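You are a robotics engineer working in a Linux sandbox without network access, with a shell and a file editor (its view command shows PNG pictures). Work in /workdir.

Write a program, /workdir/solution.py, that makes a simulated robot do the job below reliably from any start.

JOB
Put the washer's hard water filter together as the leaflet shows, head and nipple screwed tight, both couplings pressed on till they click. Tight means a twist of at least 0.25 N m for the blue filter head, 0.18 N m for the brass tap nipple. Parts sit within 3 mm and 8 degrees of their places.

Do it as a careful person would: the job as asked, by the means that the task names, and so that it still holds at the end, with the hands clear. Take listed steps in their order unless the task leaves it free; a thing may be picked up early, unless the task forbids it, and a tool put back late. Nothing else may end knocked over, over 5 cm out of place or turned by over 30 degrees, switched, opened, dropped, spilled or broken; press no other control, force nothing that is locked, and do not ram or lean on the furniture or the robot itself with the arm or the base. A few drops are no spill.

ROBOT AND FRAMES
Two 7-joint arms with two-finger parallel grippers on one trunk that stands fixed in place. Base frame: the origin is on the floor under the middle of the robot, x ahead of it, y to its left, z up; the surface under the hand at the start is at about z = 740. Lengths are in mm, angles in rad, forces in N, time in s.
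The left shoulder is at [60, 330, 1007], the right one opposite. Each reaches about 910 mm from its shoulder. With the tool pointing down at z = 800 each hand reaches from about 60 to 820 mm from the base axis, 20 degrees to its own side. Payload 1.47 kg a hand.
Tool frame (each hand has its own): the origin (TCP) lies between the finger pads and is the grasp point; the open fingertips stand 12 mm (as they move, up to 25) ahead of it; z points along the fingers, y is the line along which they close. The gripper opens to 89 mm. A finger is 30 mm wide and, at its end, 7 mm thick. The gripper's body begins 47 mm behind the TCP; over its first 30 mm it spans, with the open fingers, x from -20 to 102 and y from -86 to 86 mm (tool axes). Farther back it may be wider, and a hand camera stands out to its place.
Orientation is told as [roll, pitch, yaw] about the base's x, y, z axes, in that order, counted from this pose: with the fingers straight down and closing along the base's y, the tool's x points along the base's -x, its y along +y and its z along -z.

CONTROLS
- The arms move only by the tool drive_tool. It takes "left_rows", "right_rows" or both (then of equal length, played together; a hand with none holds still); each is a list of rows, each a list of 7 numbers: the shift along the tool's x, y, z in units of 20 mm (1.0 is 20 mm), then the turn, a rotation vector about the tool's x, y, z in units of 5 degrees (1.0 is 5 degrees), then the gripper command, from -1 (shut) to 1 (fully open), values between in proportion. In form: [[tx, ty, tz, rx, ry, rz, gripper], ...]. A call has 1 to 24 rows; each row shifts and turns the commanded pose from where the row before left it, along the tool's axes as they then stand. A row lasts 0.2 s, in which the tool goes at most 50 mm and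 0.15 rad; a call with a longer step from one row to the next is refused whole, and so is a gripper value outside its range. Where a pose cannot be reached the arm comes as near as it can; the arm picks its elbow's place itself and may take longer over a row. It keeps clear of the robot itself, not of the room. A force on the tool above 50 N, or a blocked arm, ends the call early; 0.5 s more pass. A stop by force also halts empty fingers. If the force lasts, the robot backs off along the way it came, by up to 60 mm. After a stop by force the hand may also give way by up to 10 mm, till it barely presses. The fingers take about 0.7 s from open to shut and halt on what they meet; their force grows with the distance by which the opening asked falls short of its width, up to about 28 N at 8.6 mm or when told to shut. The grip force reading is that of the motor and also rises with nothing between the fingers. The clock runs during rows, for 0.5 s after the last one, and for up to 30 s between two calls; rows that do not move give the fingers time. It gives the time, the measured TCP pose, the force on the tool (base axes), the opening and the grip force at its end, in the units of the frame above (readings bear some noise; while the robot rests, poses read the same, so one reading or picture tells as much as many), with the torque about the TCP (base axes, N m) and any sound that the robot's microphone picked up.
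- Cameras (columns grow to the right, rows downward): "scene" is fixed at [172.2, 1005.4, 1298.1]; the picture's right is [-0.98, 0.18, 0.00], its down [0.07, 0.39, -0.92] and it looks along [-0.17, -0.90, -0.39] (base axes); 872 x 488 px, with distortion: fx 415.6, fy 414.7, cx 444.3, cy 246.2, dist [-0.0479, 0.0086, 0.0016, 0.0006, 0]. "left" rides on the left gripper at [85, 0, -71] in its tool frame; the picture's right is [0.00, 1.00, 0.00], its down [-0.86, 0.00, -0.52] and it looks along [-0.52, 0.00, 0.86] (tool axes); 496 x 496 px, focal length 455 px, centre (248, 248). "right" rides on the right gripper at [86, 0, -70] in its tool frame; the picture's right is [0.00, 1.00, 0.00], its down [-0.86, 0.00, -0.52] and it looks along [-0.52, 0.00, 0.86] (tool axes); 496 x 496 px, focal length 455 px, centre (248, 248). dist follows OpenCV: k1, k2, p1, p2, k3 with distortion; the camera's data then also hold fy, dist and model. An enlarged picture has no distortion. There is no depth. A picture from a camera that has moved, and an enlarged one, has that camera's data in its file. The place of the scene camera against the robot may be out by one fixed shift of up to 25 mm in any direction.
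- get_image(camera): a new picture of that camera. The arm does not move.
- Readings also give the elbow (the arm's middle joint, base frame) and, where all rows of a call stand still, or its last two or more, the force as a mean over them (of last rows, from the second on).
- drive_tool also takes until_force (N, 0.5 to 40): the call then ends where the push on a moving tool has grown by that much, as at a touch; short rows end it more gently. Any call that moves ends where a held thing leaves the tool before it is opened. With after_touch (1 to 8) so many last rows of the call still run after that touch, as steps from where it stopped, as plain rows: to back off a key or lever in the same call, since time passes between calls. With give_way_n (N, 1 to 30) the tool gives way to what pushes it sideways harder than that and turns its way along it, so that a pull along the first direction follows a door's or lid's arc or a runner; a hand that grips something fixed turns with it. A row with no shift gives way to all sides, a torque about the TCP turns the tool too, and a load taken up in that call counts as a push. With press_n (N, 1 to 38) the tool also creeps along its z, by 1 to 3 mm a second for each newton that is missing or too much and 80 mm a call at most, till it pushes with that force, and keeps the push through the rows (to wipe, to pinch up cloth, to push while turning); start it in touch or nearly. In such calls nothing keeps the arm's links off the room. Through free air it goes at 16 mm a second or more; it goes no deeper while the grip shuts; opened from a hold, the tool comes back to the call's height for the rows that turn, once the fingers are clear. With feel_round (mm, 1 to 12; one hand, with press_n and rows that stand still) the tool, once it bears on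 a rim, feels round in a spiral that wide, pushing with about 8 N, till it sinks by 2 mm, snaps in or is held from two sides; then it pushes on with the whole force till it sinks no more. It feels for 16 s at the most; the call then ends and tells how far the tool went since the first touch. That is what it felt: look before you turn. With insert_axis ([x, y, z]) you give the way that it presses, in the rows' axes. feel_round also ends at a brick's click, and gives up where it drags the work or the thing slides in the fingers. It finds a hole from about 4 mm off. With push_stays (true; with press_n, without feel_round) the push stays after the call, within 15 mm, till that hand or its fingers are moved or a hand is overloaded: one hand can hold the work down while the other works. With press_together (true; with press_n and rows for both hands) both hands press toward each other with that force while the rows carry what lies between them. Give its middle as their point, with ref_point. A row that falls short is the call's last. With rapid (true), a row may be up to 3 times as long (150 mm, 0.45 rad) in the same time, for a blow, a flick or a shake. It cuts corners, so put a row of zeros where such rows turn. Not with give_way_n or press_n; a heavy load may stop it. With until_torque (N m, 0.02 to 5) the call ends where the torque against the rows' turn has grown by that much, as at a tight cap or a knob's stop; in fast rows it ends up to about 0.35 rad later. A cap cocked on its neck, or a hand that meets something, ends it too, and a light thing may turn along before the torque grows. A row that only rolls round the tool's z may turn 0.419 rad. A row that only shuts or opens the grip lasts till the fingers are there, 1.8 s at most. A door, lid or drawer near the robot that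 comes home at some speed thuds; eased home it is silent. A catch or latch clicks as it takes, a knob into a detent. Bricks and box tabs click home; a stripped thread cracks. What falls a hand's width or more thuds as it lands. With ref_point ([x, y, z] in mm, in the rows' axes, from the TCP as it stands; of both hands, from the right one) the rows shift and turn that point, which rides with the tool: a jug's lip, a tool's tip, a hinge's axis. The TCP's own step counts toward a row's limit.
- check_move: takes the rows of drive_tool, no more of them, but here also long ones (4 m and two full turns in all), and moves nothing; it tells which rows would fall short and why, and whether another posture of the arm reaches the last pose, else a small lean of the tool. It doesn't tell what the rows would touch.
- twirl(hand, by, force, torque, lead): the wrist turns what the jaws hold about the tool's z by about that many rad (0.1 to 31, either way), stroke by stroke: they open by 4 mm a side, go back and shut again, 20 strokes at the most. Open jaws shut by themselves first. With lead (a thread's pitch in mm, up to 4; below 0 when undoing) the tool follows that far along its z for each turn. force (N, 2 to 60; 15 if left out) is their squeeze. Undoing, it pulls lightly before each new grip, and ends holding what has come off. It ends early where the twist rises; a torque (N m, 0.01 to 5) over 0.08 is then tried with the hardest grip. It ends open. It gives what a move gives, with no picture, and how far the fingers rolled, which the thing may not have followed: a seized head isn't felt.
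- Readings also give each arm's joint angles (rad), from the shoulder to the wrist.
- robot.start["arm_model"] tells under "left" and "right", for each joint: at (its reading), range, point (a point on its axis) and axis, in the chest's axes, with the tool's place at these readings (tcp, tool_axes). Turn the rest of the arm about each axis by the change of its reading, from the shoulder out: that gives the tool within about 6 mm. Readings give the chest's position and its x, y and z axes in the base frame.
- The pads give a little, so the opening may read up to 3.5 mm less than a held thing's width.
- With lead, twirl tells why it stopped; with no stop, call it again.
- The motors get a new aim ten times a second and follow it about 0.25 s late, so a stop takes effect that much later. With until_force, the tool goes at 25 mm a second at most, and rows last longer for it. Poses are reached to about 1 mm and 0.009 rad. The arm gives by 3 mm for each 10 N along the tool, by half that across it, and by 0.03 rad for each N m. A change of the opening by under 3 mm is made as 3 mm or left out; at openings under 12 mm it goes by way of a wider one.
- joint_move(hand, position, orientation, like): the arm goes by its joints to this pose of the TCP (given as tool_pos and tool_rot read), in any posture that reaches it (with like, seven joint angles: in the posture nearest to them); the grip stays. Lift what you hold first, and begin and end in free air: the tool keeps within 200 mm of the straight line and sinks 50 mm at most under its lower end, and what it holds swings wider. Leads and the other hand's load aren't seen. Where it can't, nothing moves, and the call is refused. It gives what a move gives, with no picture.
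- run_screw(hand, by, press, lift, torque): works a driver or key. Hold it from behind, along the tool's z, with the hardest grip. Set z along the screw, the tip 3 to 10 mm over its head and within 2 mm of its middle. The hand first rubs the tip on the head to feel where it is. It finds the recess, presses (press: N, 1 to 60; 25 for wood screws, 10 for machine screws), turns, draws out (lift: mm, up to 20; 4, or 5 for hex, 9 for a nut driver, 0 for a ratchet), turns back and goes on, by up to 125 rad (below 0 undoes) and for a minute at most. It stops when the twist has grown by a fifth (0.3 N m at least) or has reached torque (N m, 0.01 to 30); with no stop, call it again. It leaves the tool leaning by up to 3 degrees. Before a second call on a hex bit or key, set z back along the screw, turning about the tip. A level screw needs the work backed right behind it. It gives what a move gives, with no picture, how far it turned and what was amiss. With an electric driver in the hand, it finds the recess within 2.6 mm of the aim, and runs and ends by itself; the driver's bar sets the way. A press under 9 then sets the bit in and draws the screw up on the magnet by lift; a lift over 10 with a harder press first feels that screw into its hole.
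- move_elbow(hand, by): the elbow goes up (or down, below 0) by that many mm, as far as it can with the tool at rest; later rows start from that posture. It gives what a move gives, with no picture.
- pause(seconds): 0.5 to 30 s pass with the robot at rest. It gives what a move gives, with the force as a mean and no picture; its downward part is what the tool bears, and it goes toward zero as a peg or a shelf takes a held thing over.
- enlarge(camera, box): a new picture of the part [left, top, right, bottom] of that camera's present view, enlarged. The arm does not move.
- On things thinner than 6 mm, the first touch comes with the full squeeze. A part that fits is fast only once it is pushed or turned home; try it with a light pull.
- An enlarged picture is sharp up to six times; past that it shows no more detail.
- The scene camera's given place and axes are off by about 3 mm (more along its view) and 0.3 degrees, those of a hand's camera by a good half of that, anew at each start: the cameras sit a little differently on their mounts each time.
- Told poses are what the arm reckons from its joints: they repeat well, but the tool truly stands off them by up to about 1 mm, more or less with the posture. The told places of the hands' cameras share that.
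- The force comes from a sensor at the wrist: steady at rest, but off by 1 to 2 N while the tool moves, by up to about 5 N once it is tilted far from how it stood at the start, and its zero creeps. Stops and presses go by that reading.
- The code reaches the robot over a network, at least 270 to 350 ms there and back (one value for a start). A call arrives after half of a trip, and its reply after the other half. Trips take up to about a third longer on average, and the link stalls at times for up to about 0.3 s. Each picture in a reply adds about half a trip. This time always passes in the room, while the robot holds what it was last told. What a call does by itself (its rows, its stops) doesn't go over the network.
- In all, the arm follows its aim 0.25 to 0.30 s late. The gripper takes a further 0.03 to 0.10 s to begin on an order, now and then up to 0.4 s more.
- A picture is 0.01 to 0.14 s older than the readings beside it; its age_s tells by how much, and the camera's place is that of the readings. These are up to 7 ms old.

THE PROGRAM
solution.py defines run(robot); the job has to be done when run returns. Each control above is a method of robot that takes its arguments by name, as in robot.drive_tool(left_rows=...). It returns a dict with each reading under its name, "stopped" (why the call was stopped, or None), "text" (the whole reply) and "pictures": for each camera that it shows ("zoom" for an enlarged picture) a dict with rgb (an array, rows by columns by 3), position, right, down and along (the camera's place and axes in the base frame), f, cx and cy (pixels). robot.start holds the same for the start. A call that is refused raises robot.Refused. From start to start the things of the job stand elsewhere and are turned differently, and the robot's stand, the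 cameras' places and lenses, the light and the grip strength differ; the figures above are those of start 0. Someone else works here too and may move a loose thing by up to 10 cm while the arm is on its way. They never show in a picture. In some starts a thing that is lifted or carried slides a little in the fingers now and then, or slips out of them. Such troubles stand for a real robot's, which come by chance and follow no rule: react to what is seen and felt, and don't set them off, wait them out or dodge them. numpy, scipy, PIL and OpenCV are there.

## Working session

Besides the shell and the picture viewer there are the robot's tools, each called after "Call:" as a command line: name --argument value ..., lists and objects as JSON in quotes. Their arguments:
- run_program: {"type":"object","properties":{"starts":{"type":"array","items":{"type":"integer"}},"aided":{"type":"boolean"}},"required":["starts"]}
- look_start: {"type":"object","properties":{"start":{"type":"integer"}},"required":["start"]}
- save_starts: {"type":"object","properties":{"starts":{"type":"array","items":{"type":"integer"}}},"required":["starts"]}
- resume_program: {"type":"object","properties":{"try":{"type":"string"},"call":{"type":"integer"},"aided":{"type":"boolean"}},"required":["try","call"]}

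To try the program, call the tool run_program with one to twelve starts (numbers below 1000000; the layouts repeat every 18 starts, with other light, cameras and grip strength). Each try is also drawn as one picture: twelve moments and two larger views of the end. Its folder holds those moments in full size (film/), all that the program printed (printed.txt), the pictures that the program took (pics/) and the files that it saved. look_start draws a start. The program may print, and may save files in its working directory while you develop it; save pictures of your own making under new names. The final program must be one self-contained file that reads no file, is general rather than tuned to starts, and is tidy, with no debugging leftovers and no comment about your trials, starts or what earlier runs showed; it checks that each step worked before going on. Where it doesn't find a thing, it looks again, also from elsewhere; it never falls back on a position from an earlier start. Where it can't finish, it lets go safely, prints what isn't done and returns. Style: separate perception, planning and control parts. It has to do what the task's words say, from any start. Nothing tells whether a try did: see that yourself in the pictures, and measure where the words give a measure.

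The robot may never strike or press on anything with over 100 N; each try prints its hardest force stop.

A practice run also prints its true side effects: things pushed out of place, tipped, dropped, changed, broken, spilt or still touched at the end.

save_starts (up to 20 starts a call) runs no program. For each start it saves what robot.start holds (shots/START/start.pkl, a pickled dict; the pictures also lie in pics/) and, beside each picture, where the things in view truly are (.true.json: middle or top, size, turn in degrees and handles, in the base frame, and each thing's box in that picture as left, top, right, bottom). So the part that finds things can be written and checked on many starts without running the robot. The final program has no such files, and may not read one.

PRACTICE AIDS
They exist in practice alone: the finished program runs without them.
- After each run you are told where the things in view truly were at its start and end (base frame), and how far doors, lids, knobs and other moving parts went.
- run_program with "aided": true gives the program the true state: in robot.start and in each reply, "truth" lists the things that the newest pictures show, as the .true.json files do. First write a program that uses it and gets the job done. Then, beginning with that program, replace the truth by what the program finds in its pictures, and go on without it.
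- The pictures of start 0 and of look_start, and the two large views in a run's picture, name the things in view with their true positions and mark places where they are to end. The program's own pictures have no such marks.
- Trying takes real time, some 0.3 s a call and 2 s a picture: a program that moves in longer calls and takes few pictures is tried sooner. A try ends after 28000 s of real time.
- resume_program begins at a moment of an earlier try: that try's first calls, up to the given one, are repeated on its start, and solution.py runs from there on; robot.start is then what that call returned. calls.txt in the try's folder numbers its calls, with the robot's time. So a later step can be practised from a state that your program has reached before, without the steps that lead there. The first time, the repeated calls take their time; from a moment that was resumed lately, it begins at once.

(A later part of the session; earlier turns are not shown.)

```bash
cd /workdir && ls . src dev runs && cat src/0_head.py && cat src/1_parts.py
```

```text
.:
dev
pics
runs
shots
solution.py
src
start0

dev:
base.py
base2.py
calib.py
col.py
geo0.py
layouts.py
mont.py
pt.py
solid0.py
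t1.py
tri.py

runs:
002_start3
003_start3
004_start3
005_start3
006_start3
007_start3
008_start3
009_start3
010_start3
011_start3
012_start3
013_start3
014_start3
015_start3
016_start18
016_start19
016_start20
016_start22
016_start23
016_start24
016_start25
016_start26
016_start27
016_start28
016_start29
016_start30

src:
0_head.py
1_parts.py
2_perception.py
"""Put the washer's hard water filter together, in the order of its leaflet.

Sections: geometry, the parts, perception, planning, control, the job.
Lengths are in mm and angles in rad; places are in the base frame unless said otherwise.
"""
from dataclasses import dataclass, field, replace
from functools import cached_property, lru_cache
from itertools import product

import cv2
import numpy as np
from scipy import ndimage
from scipy.optimize import least_squares
from scipy.spatial import Delaunay
from scipy.spatial.transform import Rotation

# =====================================================================================
# Geometry
# =====================================================================================

TABLE = 740.0
UP = np.array([0.0, 0.0, 1.0])
TOOL_DOWN = np.diag([-1.0, 1.0, -1.0])
DEG = np.pi / 180


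class Trouble(Exception):
    """Something did not go as planned; the step may be tried again."""


def unit(v):
    v = np.asarray(v, float)
    return v / np.maximum(np.linalg.norm(v, axis=-1, keepdims=True), 1e-12)


def level(heading):
    """The level unit vector with this heading."""
    return np.array([np.cos(heading), np.sin(heading), 0.0])


def heading_of(v):
    return float(np.arctan2(v[1], v[0]))


def wrap(angle):
    return (angle + np.pi) % (2 * np.pi) - np.pi


def at_height(point, z):
    return np.array([point[0], point[1], z], float)


def level_distance(a, b):
    return float(np.hypot(a[0] - b[0], a[1] - b[1]))


def turn(rotation_vector):
    return Rotation.from_rotvec(rotation_vector).as_matrix()


def turn_between(start, end):
    """The rotation vector, in base axes, that takes one orientation to another."""
    return Rotation.from_matrix(end @ start.T).as_rotvec()


def angle_between(a, b):
    return float(np.arccos(np.clip(unit(a) @ unit(b), -1, 1)))


@dataclass(frozen=True)
class Pose:
    """A place and an orientation, whose columns are the x, y and z axes."""

    p: np.ndarray
    R: np.ndarray

    def __matmul__(self, other):
        return Pose(self.p + self.R @ other.p, self.R @ other.R)

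    def inverse(self):
        return Pose(-self.R.T @ self.p, self.R.T)

    def apply(self, points):
        return self.p + np.asarray(points, float) @ self.R.T

    def shifted(self, by):
        return Pose(self.p + by, self.R)

    def rolled(self, angle):
        return Pose(self.p, self.R @ turn(angle * UP))

    @property
    def z(self):
        return self.R[:, 2]


def tilted(heading, tilt=0.0):
    """The orientation whose z axis leans by `tilt` from the vertical toward `heading`."""
    return turn(heading * UP) @ turn([0.0, tilt, 0.0])


def tool_axes(heading, lean=0.0, side=0.0):
    """A tool that points down with its camera toward `heading`.

    With `lean` the hand leans toward its camera, with `side` toward one of its fingers.
    """
    return tilted(heading, lean) @ turn([np.pi + side, 0.0, 0.0])


def finger_reach(opening):
    """How far the fingertips stand ahead of the TCP; they swing on parallel links."""
    return np.sqrt(55.0 ** 2 - (np.asarray(opening) / 2 - 9.04) ** 2) - 30.04


# =====================================================================================
# The parts
# =====================================================================================

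PAINTS = ("blue", "green", "red", "orange", "brass", "yellow", "white", "steel", "grey", "black", "wood")
BLUE, GREEN, RED, ORANGE, BRASS, YELLOW, WHITE, STEEL, GREY, BLACK, WOOD = range(len(PAINTS))
ANY = -1


@dataclass
class Features:
    """What a shape shows to an eye: points on edges, on painted faces and just outside it."""

    edges: np.ndarray
    tangents: np.ndarray
    faces: np.ndarray
    paints: np.ndarray
    fringe: np.ndarray

    def moved(self, pose):
        return Features(pose.apply(self.edges), self.tangents @ pose.R.T,
                        pose.apply(self.faces), self.paints, pose.apply(self.fringe))

    def kept(self, test):
        edge, face = test(self.edges), test(self.faces)
        return Features(self.edges[edge], self.tangents[edge], self.faces[face], self.paints[face],
                        self.fringe[test(self.fringe)])

    @staticmethod
    def joined(pieces):
        return Features(*(np.concatenate(arrays) for arrays in zip(*(vars(p).values() for p in pieces))))


class Solid:
    """A solid of revolution about z.

    Its outline is a loop of (radius, height, paint): outward along the bottom, up the outside
    and back. The paint is that of the face which starts at that corner.
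    """

    GRID = 0.1
    STEPS = np.concatenate([np.arange(0.5, 4, 0.5), np.arange(4, 64, 1.2)])

    def __init__(self, *outline):
        self.corners = np.array([corner[:2] for corner in outline], float)
        self.paints = np.array([corner[2] for corner in outline])
        self.sides = np.roll(self.corners, -1, 0) - self.corners
        self.normals = unit(self.sides[:, ::-1] * [1, -1])
        self.radius, self.height = self.corners.max(0)
        self.filled = np.zeros((int(self.height / self.GRID) + 20, int(self.radius / self.GRID) + 20), np.uint8)
        cv2.fillPoly(self.filled, [np.round((self.corners + [0, 1]) / self.GRID).astype(np.int32)], 1)
        self.filled = cv2.erode(self.filled, np.ones((3, 3), np.uint8))

    def contains(self, points):
        rows = np.clip((points[..., 2] + 1) / self.GRID + 0.5, 0, self.filled.shape[0] - 1)
        columns = np.minimum(np.hypot(points[..., 0], points[..., 1]) / self.GRID + 0.5, self.filled.shape[1] - 1)
        return self.filled[rows.astype(int), columns.astype(int)] > 0

    def hides(self, points, eye, steps=STEPS):
        """Which points lie behind the solid; all in its own frame."""
        return self.contains(points[:, None] + unit(eye - points)[:, None] * steps[:, None]).any(1)

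    def depth_below(self, axis):
        """How far the solid reaches below its origin when its axis points this way."""
        return float(np.max(self.corners[:, 0] * np.hypot(axis[0], axis[1]) - self.corners[:, 1] * axis[2]))

    def features(self, pose, eye):
        sight = eye - pose.p
        across = unit(np.cross(pose.z, sight + 1e-6))
        facing = Pose(pose.p, np.column_stack([np.cross(across, pose.z), across, pose.z]))
        bearing = round(angle_between(sight, pose.z) / (2 * DEG))
        return self._seen_from(bearing, round(8 * np.log(np.linalg.norm(sight)))).moved(facing)

    @lru_cache(maxsize=4000)
    def _seen_from(self, bearing, remoteness):
        eye = np.exp(remoteness / 8) * np.array([np.sin(2 * DEG * bearing) + 1e-6, 0, np.cos(2 * DEG * bearing)])
        edges, tangents = self._edges(eye)
        faces, paints = self._faces(eye)
        middle = UP * self.height / 2
        outward = unit(np.cross(tangents, eye - edges))
        outward *= np.sign(np.sum(outward * (edges - middle), 1))[:, None]
        fringe = (edges + 3 * outward)[::2]
        fringe = fringe[~self.hides(fringe, eye, np.arange(-60, 60, 1.0))]
        return Features(edges, tangents, faces, paints, fringe).kept(lambda points: ~self.hides(points, eye))

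    def _facing(self, side, radius, height, angles, eye):
        return self.normals[side, 0] * (eye[0] * np.cos(angles) - radius) + self.normals[side, 1] * (eye[2] - height)

    @staticmethod
    def _around(radius, height, angles):
        return np.stack(np.broadcast_arrays(radius * np.cos(angles), radius * np.sin(angles), height), -1)

    def _edges(self, eye, spacing=1.3):
        points, tangents = [], []
        for i, (radius, height) in enumerate(self.corners):
            if radius > 1:
                angles = np.linspace(0, 2 * np.pi, int(2 * np.pi * radius / spacing), endpoint=False)
                before, after = (self._facing(side, radius, height, angles, eye) > 0 for side in (i - 1, i))
                sharp = self.normals[i - 1] @ self.normals[i] < 0.8 or self.paints[i - 1] != self.paints[i]
                angles = angles[(before ^ after) | (before & after & sharp)]
                points.append(self._around(radius, height, angles))
                tangents.append(self._around(1.0, 0.0, angles + np.pi / 2))
            (outward, upward), length = self.normals[i], np.linalg.norm(self.sides[i])
            if outward > 0.1 and length > 1.5:
                cosine = (outward * radius - upward * (eye[2] - height)) / (outward * eye[0])
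                for angle in (np.arccos(cosine), -np.arccos(cosine)) if abs(cosine) < 1 else ():
                    along = self.corners[i] + np.arange(spacing / 2, length, spacing)[:, None] * unit(self.sides[i])
                    points.append(self._around(along[:, 0], along[:, 1], angle))
                    tangents.append(self._around(*unit(self.sides[i]), np.full(len(along), angle)))
        return np.concatenate(points), np.concatenate(tangents)

    def _faces(self, eye, count=900):
        areas = (self.corners[:, 0] + self.sides[:, 0] / 2) * np.linalg.norm(self.sides, axis=1)
        chance = np.random.default_rng(0)
        side = chance.choice(len(areas), count, p=areas / areas.sum())
        radius, height = (self.corners[side] + chance.uniform(0.1, 0.9, (count, 1)) * self.sides[side]).T
        angles = chance.uniform(0, 2 * np.pi, count)
        seen = self._facing(side, radius, height, angles, eye) > chance.random(count) * np.linalg.norm(eye)
        seen &= self.paints[side] != ANY
        return self._around(radius, height, angles)[seen], self.paints[side][seen]


def bossed_disc(paint):
    return Solid((5.6, 0, paint), (19, 0, paint), (19, 2.8, paint), (9, 2.8, paint), (9, 12, paint), (5.6, 12, ANY))


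def cartridge(height, paint, side):
    return Solid((6.2, 0, paint), (18.5, 0, side), (18.5, height, paint), (6.2, height, ANY),
                 (5.5, height - 1, ANY), (5.5, 1, ANY))


def coupling(collar, body):
    return Solid((7.6, 0, collar), (13.2, 0, collar), (13.2, 17, collar), (11.1, 17, body), (11.1, 27, body),
                 (6.3, 31, body), (6.6, 36, body), (5.9, 46, body), (4, 46, ANY), (4, 18, ANY), (7.6, 18, ANY))


@dataclass(frozen=True, eq=False)
class Part:
    """A loose part. Its origin is the middle of its bottom face, as it is to be fitted."""

    name: str
    shape: Solid
    key_paint: int
    width: float  # between the fingers when it is taken upright
    tips: float  # height of the fingertips over its origin in that grip
    seat: float  # height of its origin over the table when it is home
    leans: tuple = ()  # tilts at which it can lie on its side
    girth: tuple = (0.0, 0.0)  # height and width of the place to take it by when it lies
    reversible: bool = False


STRAINER = Part("steel strainer", bossed_disc(STEEL), STEEL, 18.0, 4.5, 12.0)
WHITE_CARTRIDGE = Part("white cartridge", cartridge(36, WHITE, STEEL), WHITE, 37.0, 24.0, 24.0,
                       (90 * DEG,), (18.0, 37.0), True)
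DIVIDER = Part("green divider", bossed_disc(GREEN), GREEN, 18.0, 4.5, 60.0)
ORANGE_CARTRIDGE = Part("orange cartridge", cartridge(26, ORANGE, ORANGE), ORANGE, 37.0, 15.0, 72.0,
                        (90 * DEG,), (13.0, 37.0), True)
RING = Part("sealing ring", Solid((23.8, 0, BLACK), (27.5, 0, BLACK), (27.5, 5, BLACK), (23.8, 5, BLACK)),
            BLACK, 8.8, 0.3, 86.0, reversible=True)
HEAD = Part("filter head", Solid((23.5, 0, BLUE), (27.5, 0, BLUE), (27.5, 18.4, BLUE), (25.8, 20, BLUE),
                                 (14.6, 20, BLUE), (14.6, 31, BLUE), (11.2, 31, BLUE), (10.5, 30, BLUE),
                                 (10.5, 20, ANY), (0, 20, ANY), (0, 14, ANY), (23.5, 14, BLUE)),
            BLUE, 55.0, 5.0, 91.0, (90 * DEG,), (9.0, 55.0))
WASHER = Part("screen washer", Solid((0, 0, RED), (9.9, 0, RED), (9.9, 2.9, RED), (5.7, 2.9, ANY), (5.7, 11, ANY),
                                     (4.6, 13, ANY), (2.5, 14, ANY), (0, 14, ANY)),
              RED, 11.4, 5.5, 110.5, (112 * DEG,), (1.5, 19.8))
NIPPLE = Part("tap nipple", Solid((4, 0, BRASS), (9.9, 0, BRASS), (9.9, 11, BRASS), (14, 11, BRASS),
                                  (14, 21.6, BRASS), (7, 21.6, BRASS), (7, 36.8, BRASS), (5.8, 38, BRASS),
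                                  (4, 38, ANY)),
              BRASS, 28.0, 12.5, 113.0, (92 * DEG, 114 * DEG, 70 * DEG), (11.0, 28.0))
YELLOW_COUPLING = Part("yellow coupling", coupling(YELLOW, WHITE), YELLOW, 13.0, 31.0, 135.0,
                       (100 * DEG,), (10.0, 26.4))
GREY_COUPLING = Part("grey coupling", coupling(GREY, GREY), GREY, 13.0, 31.0, 12.0, (100 * DEG,), (10.0, 26.4))
PARTS = (STRAINER, WHITE_CARTRIDGE, DIVIDER, ORANGE_CARTRIDGE, RING, HEAD, WASHER, NIPPLE,
         YELLOW_COUPLING, GREY_COUPLING)

REST_HEIGHT, REST_RADIUS = 13.0, 36.0
BASE_HEIGHT, BASE_HALF_WIDTH, BASE_BACK, BASE_FRONT = 12.0, 29.0, -34.0, 74.0
SPIGOT_PLACE, SPIGOT_TOP = 56.0, 28.0
FLANGE_TOP, NECK_TOP, NECK_WIDTH = 86.0, 102.0, 46.0
SPIGOT = Solid((0, 0, ANY), (7, 0, BLUE), (7, 14.8, BLUE), (5.8, 16, BLUE), (4, 16, ANY), (0, 16, ANY))
FLANGE = Solid((23, 0, BLUE), (27.5, 0, BLUE), (27.5, 3, BLUE), (23, 3, ANY))
TUBE = Solid((0, 0, ANY), (23, 0, ANY), (23, 72, ANY), (0, 72, ANY))


class BowlShape:
    """The bowl: its origin is under the tube's axis and its x axis points to the spigot."""

    radius, height = 27.5, NECK_TOP

    def __init__(self):
        angles = np.linspace(0, np.pi / 2, 14)
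        corners = [(BASE_FRONT, 1, 20.0), (BASE_BACK, 1, 14.0), (BASE_BACK, -1, 14.0), (BASE_FRONT, -1, 20.0)]
        loop = np.concatenate([
            np.array([x - np.sign(x) * r, y * (BASE_HALF_WIDTH - r), 0]) + Solid._around(r, 0.0, angles + i * np.pi / 2)
            for i, (x, y, r) in enumerate(corners)])
        loop = np.vstack([loop, loop[:1]])
        lengths = np.concatenate([[0], np.cumsum(np.linalg.norm(np.diff(loop, axis=0), axis=1))])
        self.rim = np.column_stack([np.interp(np.arange(0, lengths[-1], 1.6), lengths, c) for c in loop.T])
        self.along = unit(np.roll(self.rim, -1, 0) - np.roll(self.rim, 1, 0))
        self.deck = np.array([(x, y, BASE_HEIGHT) for x in np.arange(-26, 66, 5.0) for y in np.arange(-22.5, 23, 5)])

    def features(self, pose, eye):
        eye = pose.inverse().apply(eye)
        outward = np.cross(self.along, UP)
        near = np.sum(outward * (eye - self.rim), 1) > 0
        outline = self.rim + np.where(near, 0.5, BASE_HEIGHT - 0.5)[:, None] * UP
        base = Features(outline, self.along, self.deck, np.full(len(self.deck), BLUE), (outline + 4 * outward)[::2])
        foot = UP * BASE_HEIGHT
        spigot = SPIGOT.features(Pose(foot + [SPIGOT_PLACE, 0, 0], np.eye(3)), eye)
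        low = Features.joined([base, replace(spigot, fringe=spigot.fringe[:0])])
        low = low.kept(lambda points: ~TUBE.hides(points - foot, eye - foot, np.arange(0, 150, 3.0)))
        flange = FLANGE.features(Pose(UP * (FLANGE_TOP - FLANGE.height), np.eye(3)), eye)
        return Features.joined([low, replace(flange, fringe=flange.fringe[:0])]).moved(pose)


BOWL = Part("filter bowl", BowlShape(), BLUE, NECK_WIDTH, 91.5, 0.0)


@dataclass(frozen=True)
class Thing:
    """A part where it is believed to be; `match` tells how well a picture bore that out."""

    part: Part
    pose: Pose
    match: float = 0.0

    @property
    def middle(self):
        return self.pose.p + self.pose.z * self.part.shape.height / 2

    @property
    def tilt(self):
        return angle_between(self.pose.z, UP)
```

```bash
cd /workdir && cat src/2_perception.py && cat dev/pt.py && cat dev/t1.py
```

```text
# =====================================================================================
# Perception
# =====================================================================================

WOOD_COLOUR = np.array([180.0, 160.0, 131.0])
EDGE_BINS = 8
GOOD_MATCH = 0.5


def ramp(value, zero, one):
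    return np.clip((value - zero) / (one - zero), 0, 1)


def band(value, low, high, soft):
    return ramp(value, low - soft, low) * ramp(value, high + soft, high)


def paint_maps(rgb):
    """How much each pixel looks like each paint, in a picture balanced on the table's wood."""
    hue, chroma, light = cv2.split(cv2.cvtColor(rgb / np.float32(WOOD_COLOUR[0]), cv2.COLOR_RGB2HSV))
    hue = (hue + 60) % 360 - 60
    neutral = ramp(chroma, 0.21, 0.13)
    bright = ramp(light, 1.15, 1.3) * ramp(chroma, 0.25, 0.35)
    vivid = np.maximum(ramp(chroma, 0.38, 0.52), bright)
    maps = {
        BLUE: band(hue, 190, 225, 20) * ramp(chroma, 0.08, 0.22),
        GREEN: band(hue, 100, 160, 25) * ramp(chroma, 0.08, 0.2),
        RED: band(hue, -15, 9, 8) * ramp(chroma, 0.25, 0.42),
        ORANGE: band(hue, 20, 40, 8) * vivid + 0.8 * band(hue, 48, 52, 8) * bright,
        BRASS: band(hue, 35, 56, 7) * vivid,
        YELLOW: band(hue, 45, 62, 6) * vivid * ramp(light, 0.45, 0.75),
        WHITE: neutral * ramp(light, 0.7, 1.15),
        STEEL: np.maximum(neutral, ramp(chroma, 0.4, 0.3) * ramp(light, 0.7, 0.45) * 0.7),
        GREY: ramp(chroma, 0.24, 0.14) * band(light, 0.3, 0.8, 0.3),
        BLACK: ramp(light, 0.7, 0.4) * ramp(chroma, 0.42, 0.28),
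        WOOD: band(hue, 28, 48, 8) * band(chroma, 0.23, 0.36, 0.07) * band(light, 0.45, 1.4, 0.15),
    }
    return np.clip([maps[paint] for paint in range(len(PAINTS))], 0, 1).astype(np.float32)


def finger_boxes(opening):
    """The corners of boxes round the fingers and their links, in the tool frame."""
    tip, inner = finger_reach(opening), opening / 2
    spans = [((-15.5, 15.5), (inner, inner + 7.5), (tip + 0.5, tip - 12)),
             ((-15.5, 15.5), (inner, inner + 14.5), (tip - 10.5, tip - 38)),
             ((-12, 12), (inner + 3, inner + 45), (tip - 30, -60))]
    return [np.array(list(product(*span))) * [1, side, 1] for span in spans for side in (1, -1)]


class Lens:
    """What has been learnt about one hand's camera: its colour cast and how it truly sits."""

    def __init__(self, picture, tool):
        axes = np.column_stack([picture["right"], picture["down"], picture["along"]])
        self.mount = tool.inverse() @ Pose(np.array(picture["position"], float), Rotation.from_matrix(axes).as_matrix())
        self.focal, self.size = picture["f"], picture["rgb"].shape[0]
        self.centre = np.array([picture["cx"], picture["cy"]])
        self.cast = np.ones(3)
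        self.error = np.zeros(6)
        self.calibrated = False

    @staticmethod
    def corrected(camera, error):
        return camera @ Pose(error[:3], turn(error[3:]))

    def box_round(self, tool, point, radius):
        """The part of the camera's view that shows a ball round this point."""
        seen = (tool @ self.mount).inverse().apply(point)
        half = np.clip(self.focal * radius / seen[2], self.size / 12, self.size / 2)
        x, y = np.clip(self.centre + self.focal * seen[:2] / seen[2], half, self.size - half)
        return [float(v) for v in (x - half, y - half, x + half, y + half)]


class View:
    """One picture of a hand's camera, made ready for matching shapes near `focus`."""

    MARGIN = 90

    def __init__(self, picture, lens, tool, opening, focus):
        self.told = tool @ lens.mount
        self.camera = lens.corrected(self.told, lens.error)
        self.eye = self.camera.p
        self.focal, self.centre = picture["f"], np.array([picture["cx"], picture["cy"]]) - 0.5
        self.scale = self.focal / np.linalg.norm(focus - self.eye)
        self.raw = np.asarray(picture["rgb"], np.float32)[..., :3]
        self.clear = np.ones(self.raw.shape[:2], np.uint8)
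        for box in finger_boxes(opening):
            self.cover(tool.apply(box))
        self.rgb = self._balanced(self.raw * lens.cast.astype(np.float32))
        self.shrink = min(1.0, 1.4 / self.scale)

    def _balanced(self, rgb):
        sample = rgb[::4, ::4]
        hue, chroma, light = cv2.split(cv2.cvtColor(sample, cv2.COLOR_RGB2HSV))
        wood = (self.clear[::4, ::4] > 0) & (hue > 25) & (hue < 50) & (chroma > 0.2) & (chroma < 0.4) & (light > 40)
        return rgb * np.float32(WOOD_COLOUR[0] / (np.percentile(light[wood], 60) if wood.mean() > 0.05 else 130))

    def project(self, points):
        seen = (points - self.eye) @ self.camera.R
        return self.centre + self.focal * seen[..., :2] / np.maximum(seen[..., 2:], 1.0)

    def on_level(self, pixels, z):
        flat = (np.asarray(pixels, float) - self.centre) / self.focal
        rays = np.concatenate([flat, np.ones(flat.shape[:-1] + (1,))], -1) @ self.camera.R.T
        return self.eye + rays * (z - self.eye[2]) / np.minimum(rays[..., 2:], -0.05)

    def cover(self, points):
        """Leave out the region in which these points lie."""
        cv2.fillConvexPoly(self.clear, cv2.convexHull(np.round(self.project(points)).astype(np.int32)), 0)

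    def shows(self, points):
        pixels = np.round(self.project(points)).astype(int)
        inside = ((pixels >= 2) & (pixels < len(self.clear) - 2)).all(-1)
        pixels = pixels * inside[..., None]
        return inside & (self.clear[pixels[..., 1], pixels[..., 0]] > 0)

    def _shrunk(self, image):
        return cv2.resize(image, None, fx=self.shrink, fy=self.shrink, interpolation=cv2.INTER_AREA)

    def small(self, points):
        """Where points fall in the reduced maps."""
        return (self.project(points) + 0.5) * self.shrink - 0.5

    @cached_property
    def tone(self):
        return cv2.GaussianBlur(np.sqrt(self.rgb), (0, 0), 1.0)

    @cached_property
    def paints(self):
        return paint_maps(cv2.GaussianBlur(self._shrunk(self.rgb), (0, 0), 0.6))

    @cached_property
    def clear_small(self):
        return self._shrunk(self.clear.astype(np.float32)) > 0.9

    @cached_property
    def evidence(self):
        """Maps of paints and of edges in each direction, framed by a margin that tells nothing."""
        tone = cv2.GaussianBlur(np.sqrt(self._shrunk(self.rgb)), (0, 0), 0.7)
        gx, gy = (cv2.Sobel(tone, cv2.CV_32F, *order) / 8 for order in ((1, 0), (0, 1)))
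        slopes = [np.linalg.norm(gx * np.cos(a) + gy * np.sin(a), axis=2) for a in np.arange(EDGE_BINS) * np.pi / EDGE_BINS]
        whole = np.sqrt((gx ** 2 + gy ** 2).sum(2))
        edges = [cv2.GaussianBlur((slope ** 2 / (whole ** 2 + 0.12)) ** 2, (0, 0), 0.6) for slope in slopes]
        maps = np.where(self.clear_small, np.concatenate([self.paints, edges]), 0.25).astype(np.float32)
        return np.pad(maps, ((0, 0), (self.MARGIN,) * 2, (self.MARGIN,) * 2), constant_values=0.25)

    def edge_normals(self, features):
        pixels = self.project(features.edges)
        return pixels, unit(self.project(features.edges + 0.1 * features.tangents) - pixels)[:, ::-1] * [1, -1]

    def nearest_edges(self, pixels, normals, reach):
        """Distance along each normal to the clearest edge within reach, and its contrast."""
        steps = np.arange(-np.ceil(reach) - 1.5, np.ceil(reach) + 1.6, 0.5)
        line = (pixels[:, None] + normals[:, None] * steps[:, None]).astype(np.float32)
        tones = cv2.remap(self.tone, line[..., 0], line[..., 1], cv2.INTER_LINEAR, borderMode=cv2.BORDER_REPLICATE)
        contrast, steps = np.linalg.norm(tones[:, 4:] - tones[:, :-4], axis=2), steps[2:-2]
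        left, middle, right = contrast[:, :-2], contrast[:, 1:-1], contrast[:, 2:]
        peaks = middle * ((middle >= left) & (middle > right))
        row, best = np.arange(len(pixels)), np.argmax(peaks * np.exp(-(steps[1:-1] / reach) ** 2), 1)
        left, middle, right = left[row, best], middle[row, best], right[row, best]
        offset = np.clip(0.25 * (right - left) / np.maximum(2 * middle - left - right, 1e-6), -0.25, 0.25)
        return steps[1:-1][best] + offset, peaks[row, best]


def match_shifts(view, thing, shifts):
    """How well the thing, moved by each of the shifts, explains the picture (0 to 1)."""
    features = thing.part.shape.features(thing.pose, view.eye)
    if not len(features.faces) or not len(features.edges):
        return np.zeros(len(shifts))
    maps = view.evidence
    size = maps.shape[1]
    moves = np.round(view.small(thing.middle + shifts) - view.small(thing.middle)).astype(int)

    def mean_at(points, layers):
        pixels = np.round(view.small(points)).astype(int) + view.MARGIN
        places = np.clip(pixels + moves[:, None], 0, size - 1)
        return maps.ravel()[(layers * size + places[..., 1]) * size + places[..., 0]].mean(1)

    normals = view.edge_normals(features)[1]
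    directions = np.round(np.arctan2(normals[:, 1], normals[:, 0]) * EDGE_BINS / np.pi).astype(int) % EDGE_BINS
    thin = slice(None, None, 1 + len(normals) // 150)
    outline = mean_at(features.edges[thin], len(PAINTS) + directions[thin])
    paint = mean_at(features.faces, features.paints)
    apart = 1 - mean_at(features.fringe, thing.part.key_paint) if len(features.fringe) else 1.0
    return np.sqrt(outline * paint * apart)


def best_match(view, guesses, reach, step=1.5, axes=np.eye(3)[:2]):
    """The best of the guesses, each tried at all shifts along the axes within reach."""
    offsets = np.arange(-round(reach / step), round(reach / step) + 1) * step
    shifts = np.array(list(product(offsets, repeat=len(axes)))) @ axes
    best = replace(guesses[0], match=0.0)
    for guess in guesses:
        scores = match_shifts(view, guess, shifts)
        if scores.max() > best.match:
            best = Thing(guess.part, guess.pose.shifted(shifts[scores.argmax()]), float(scores.max()))
    return best


def refine(view, thing, freedom, axes=np.eye(3)):
    """Fit the thing's edges to the picture.

    `freedom` gives the expected error of three shifts along `axes` and three turns about them.
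    """
    change = np.zeros(6)
    middle, pose = thing.middle, thing.pose
    for reach in (2.5, 1.8, 1.2, 0.8, 0.6, 0.5):
        features = thing.part.shape.features(pose, view.eye).kept(view.shows)
        if len(features.edges) < 20:
            return replace(thing, match=0.0)
        pixels, normals = view.edge_normals(features)
        distances, contrast = view.nearest_edges(pixels, normals, max(1.5, reach * view.scale))
        motions = list(axes.T) + [np.cross(axis, features.edges - middle) for axis in axes.T]
        slopes = np.column_stack([np.sum((view.project(features.edges + 1e-3 * m) - pixels) * normals, 1) * 1e3
                                  for m in motions])
        spread, step = max(0.7, 0.25 * reach * view.scale), np.zeros(6)
        prior = 1 / np.maximum(freedom, 1e-5) ** 2
        for _ in range(4):
            weights = 0.1 * np.minimum(contrast / 0.8, 1) ** 2 / (spread ** 2 + (distances - slopes @ step) ** 2)
            step = np.linalg.solve(slopes.T * weights @ slopes + np.diag(prior),
                                   slopes.T @ (weights * distances) - prior * change)
        change += step
        rotation = turn(axes @ change[3:])
        pose = Pose(middle + axes @ change[:3] + rotation @ (thing.pose.p - middle), rotation @ thing.pose.R)
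    fitted = Thing(thing.part, pose)
    return replace(fitted, match=float(match_shifts(view, fitted, np.zeros((1, 3)))[0]))


def resting(part, place, heading, tilt, floor=TABLE):
    """The part at rest on a level floor, with its middle over this place."""
    axes = tilted(heading, tilt)
    if part is BOWL:
        return Thing(part, Pose(at_height(place, floor), axes))
    origin = place - axes[:, 2] * part.shape.height / 2
    return Thing(part, Pose(at_height(origin, floor + part.shape.depth_below(axes[:, 2])), axes))


def ways_to_rest(part, view, spot):
    """All the ways in which the part could rest so as to show its key paint at this pixel."""
    headings = np.arange(0, 360, 15) * DEG
    if part is BOWL:
        centre = view.on_level(spot, TABLE + BASE_HEIGHT)
        return [resting(part, centre - 25 * level(h), h, 0.0) for h in headings]
    floors = (TABLE + REST_HEIGHT, TABLE) if part is RING else (TABLE,)
    ways = [(0.0, tilt, floor) for tilt in ((0.0,) if part.reversible else (0.0, np.pi)) for floor in floors]
    ways += [(h, tilt, TABLE) for tilt in part.leans for h in (headings[:12] if part.reversible else headings)]
    guesses = []
    for way in ways:
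        guess = resting(part, np.zeros(3), *way)
        guesses.append(resting(part, view.on_level(spot, guess.middle[2]), *way))
    return guesses


def settle(view, thing):
    """Refine a thing that rests on the table, or on something level."""
    if thing.part is BOWL:
        return refine(view, thing, np.array([5, 5, 0, 0, 0, 0.2]))
    if abs(thing.pose.z[2]) > 0.99:
        return refine(view, thing, np.array([5, 5, 0, 0, 0, 0]))
    return refine(view, thing, np.array([5, 5, 0.3, 0, 0.05, 0.2]), tilted(heading_of(thing.pose.z)))


def likely_spots(view, part, allowed, count):
    """Pixels round which the part's key paint stands out from its surroundings."""
    paint = view.paints[part.key_paint] * view.clear_small
    size = view.scale * view.shrink * (38 if part is BOWL else part.shape.radius)
    inside, around = (cv2.GaussianBlur(paint, (0, 0), k * size) for k in ((0.8, 2.0) if part is RING else (0.55, 1.6)))
    response = inside - 0.8 * around
    rows, columns = np.nonzero((response == ndimage.maximum_filter(response, int(size) | 1)) & (response > 0.025))
    spots = (np.column_stack([columns, rows]) + 0.5) / view.shrink - 0.5
    spots = spots[np.argsort(-response[rows, columns])]
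    return [spot for spot in spots if allowed(view.on_level(spot, TABLE + 10))][:count]


def detect(view, part, allowed, count=3):
    """Places where the picture seems to show the part, the likeliest first."""
    found = []
    for spot in likely_spots(view, part, allowed, count):
        reach = 30 if part is BOWL else 14
        rough = [best_match(view, [guess], reach, reach / 6) for guess in ways_to_rest(part, view, spot)]
        rough = sorted(rough, key=lambda thing: -thing.match)[:3]
        found += [max((settle(view, best_match(view, [thing], reach / 6, 0.8)) for thing in rough
                       if thing.match > 0.6 * rough[0].match), key=lambda thing: thing.match, default=rough[0])]
    return sorted(found, key=lambda thing: -thing.match)


import json,glob,time,sys
from PIL import Image
for f in ('0_head','1_parts','2_perception'): exec(compile(open(f'/workdir/src/{f}.py').read(),f,'exec'))
np.set_printoptions(precision=2,suppress=True,linewidth=180)
def load(path):
    d=json.load(open(path.replace('.png','.json')))
    d={k:(np.array(v,float) if isinstance(v,list) else v) for k,v in d.items()}
    d['rgb']=np.array(Image.open(path).convert('RGB')); return d
_a=np.array([-.518,0,.855]); _a/=np.linalg.norm(_a); _r=np.array([0,1.,0])
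MOUNT=Pose(np.array([85.,0,-71]),np.column_stack([_r,np.cross(_a,_r),_a]))
def mkview(path,focus=None,opening=89,lens=None,cast=True):
    p=load(path); cam=Pose(p['position'],Rotation.from_matrix(np.column_stack([p['right'],p['down'],p['along']])).as_matrix())
    tool=cam@MOUNT.inverse(); L=lens or Lens(p,tool)
    if focus is None: focus=cam.p+cam.z*(750-cam.p[2])/cam.z[2]
    v=View(p,L,tool,opening,focus)
    if cast and lens is None:
        g=np.stack(np.meshgrid(np.arange(450,660,6.),np.arange(-420,200,6.),740.),-1).reshape(-1,3); g=g[v.shows(g)]
        if len(g)>100:
            uv=np.round(v.project(g)).astype(int); med=np.median(v.raw[uv[:,1],uv[:,0]],0); c=WOOD_COLOUR/med; L.cast=c/c[1]; v=View(p,L,tool,opening,focus)
    return v
TN={'steel strainer':STRAINER,'white pleated cartridge':WHITE_CARTRIDGE,'green divider':DIVIDER,'orange descaler cartridge':ORANGE_CARTRIDGE,'black sealing ring':RING,'blue filter head':HEAD,'red screen washer':WASHER,'brass tap nipple':NIPPLE,'yellow hose coupling':YELLOW_COUPLING,'grey hose coupling':GREY_COUPLING,'clear filter bowl':BOWL}
def centre(t): return t.middle+(20*t.pose.R[:,0] if t.part is BOWL else 0)
def overlay(v,things,k=1):
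    im=cv2.resize(np.clip(v.rgb*.9,0,255).astype(np.uint8),None,fx=k,fy=k,interpolation=cv2.INTER_CUBIC)
    for t in things:
        f=t.part.shape.features(t.pose,v.eye)
        for p in (v.project(f.edges)+.5)*k-.5: cv2.circle(im,(int(round(p[0])),int(round(p[1]))),0,(255,0,255),-1)
    return im
exec(open('/workdir/dev/pt.py').read())
good={p:[] for p in TN.values()}; bad={p:[] for p in TN.values()}; miss=[]; t0=time.time(); n=0
for d in sorted(glob.glob('runs/016_*'))[:int(sys.argv[1])]:
    T={}
    for t in json.load(open(d+'/truth.json')): T.update(t)
    for f in sorted(glob.glob(d+'/pics/*.png'))[3:]:
        v=mkview(f); n+=1
        for name,part in TN.items():
            if name not in T: continue
            c=np.array(T[name]['centre']); ok=False
            for t in detect(v,part,lambda p:230<p[0]<790 and -530<p[1]<300):
                e=np.linalg.norm((centre(t)-c)[:2])
                if e<7 and abs(np.degrees(t.tilt)-T[name]['tilt'])<12: good[part].append(t.match); ok=True
                else: bad[part].append((round(t.match,2),f[9:],round(e),round(np.degrees(t.tilt))))
            r=part.shape.radius+5
            if not ok and v.shows(c+np.array([[r,r,0],[r,-r,0],[-r,r,0],[-r,-r,0]])).all(): miss.append((part.name,f[9:]))
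print('time/view',(time.time()-t0)/n)
for p in good: print(p.name,len(good[p]),np.percentile(good[p],[0,10,50,90]),sorted(bad[p])[::-1][:3])
print(miss)
```

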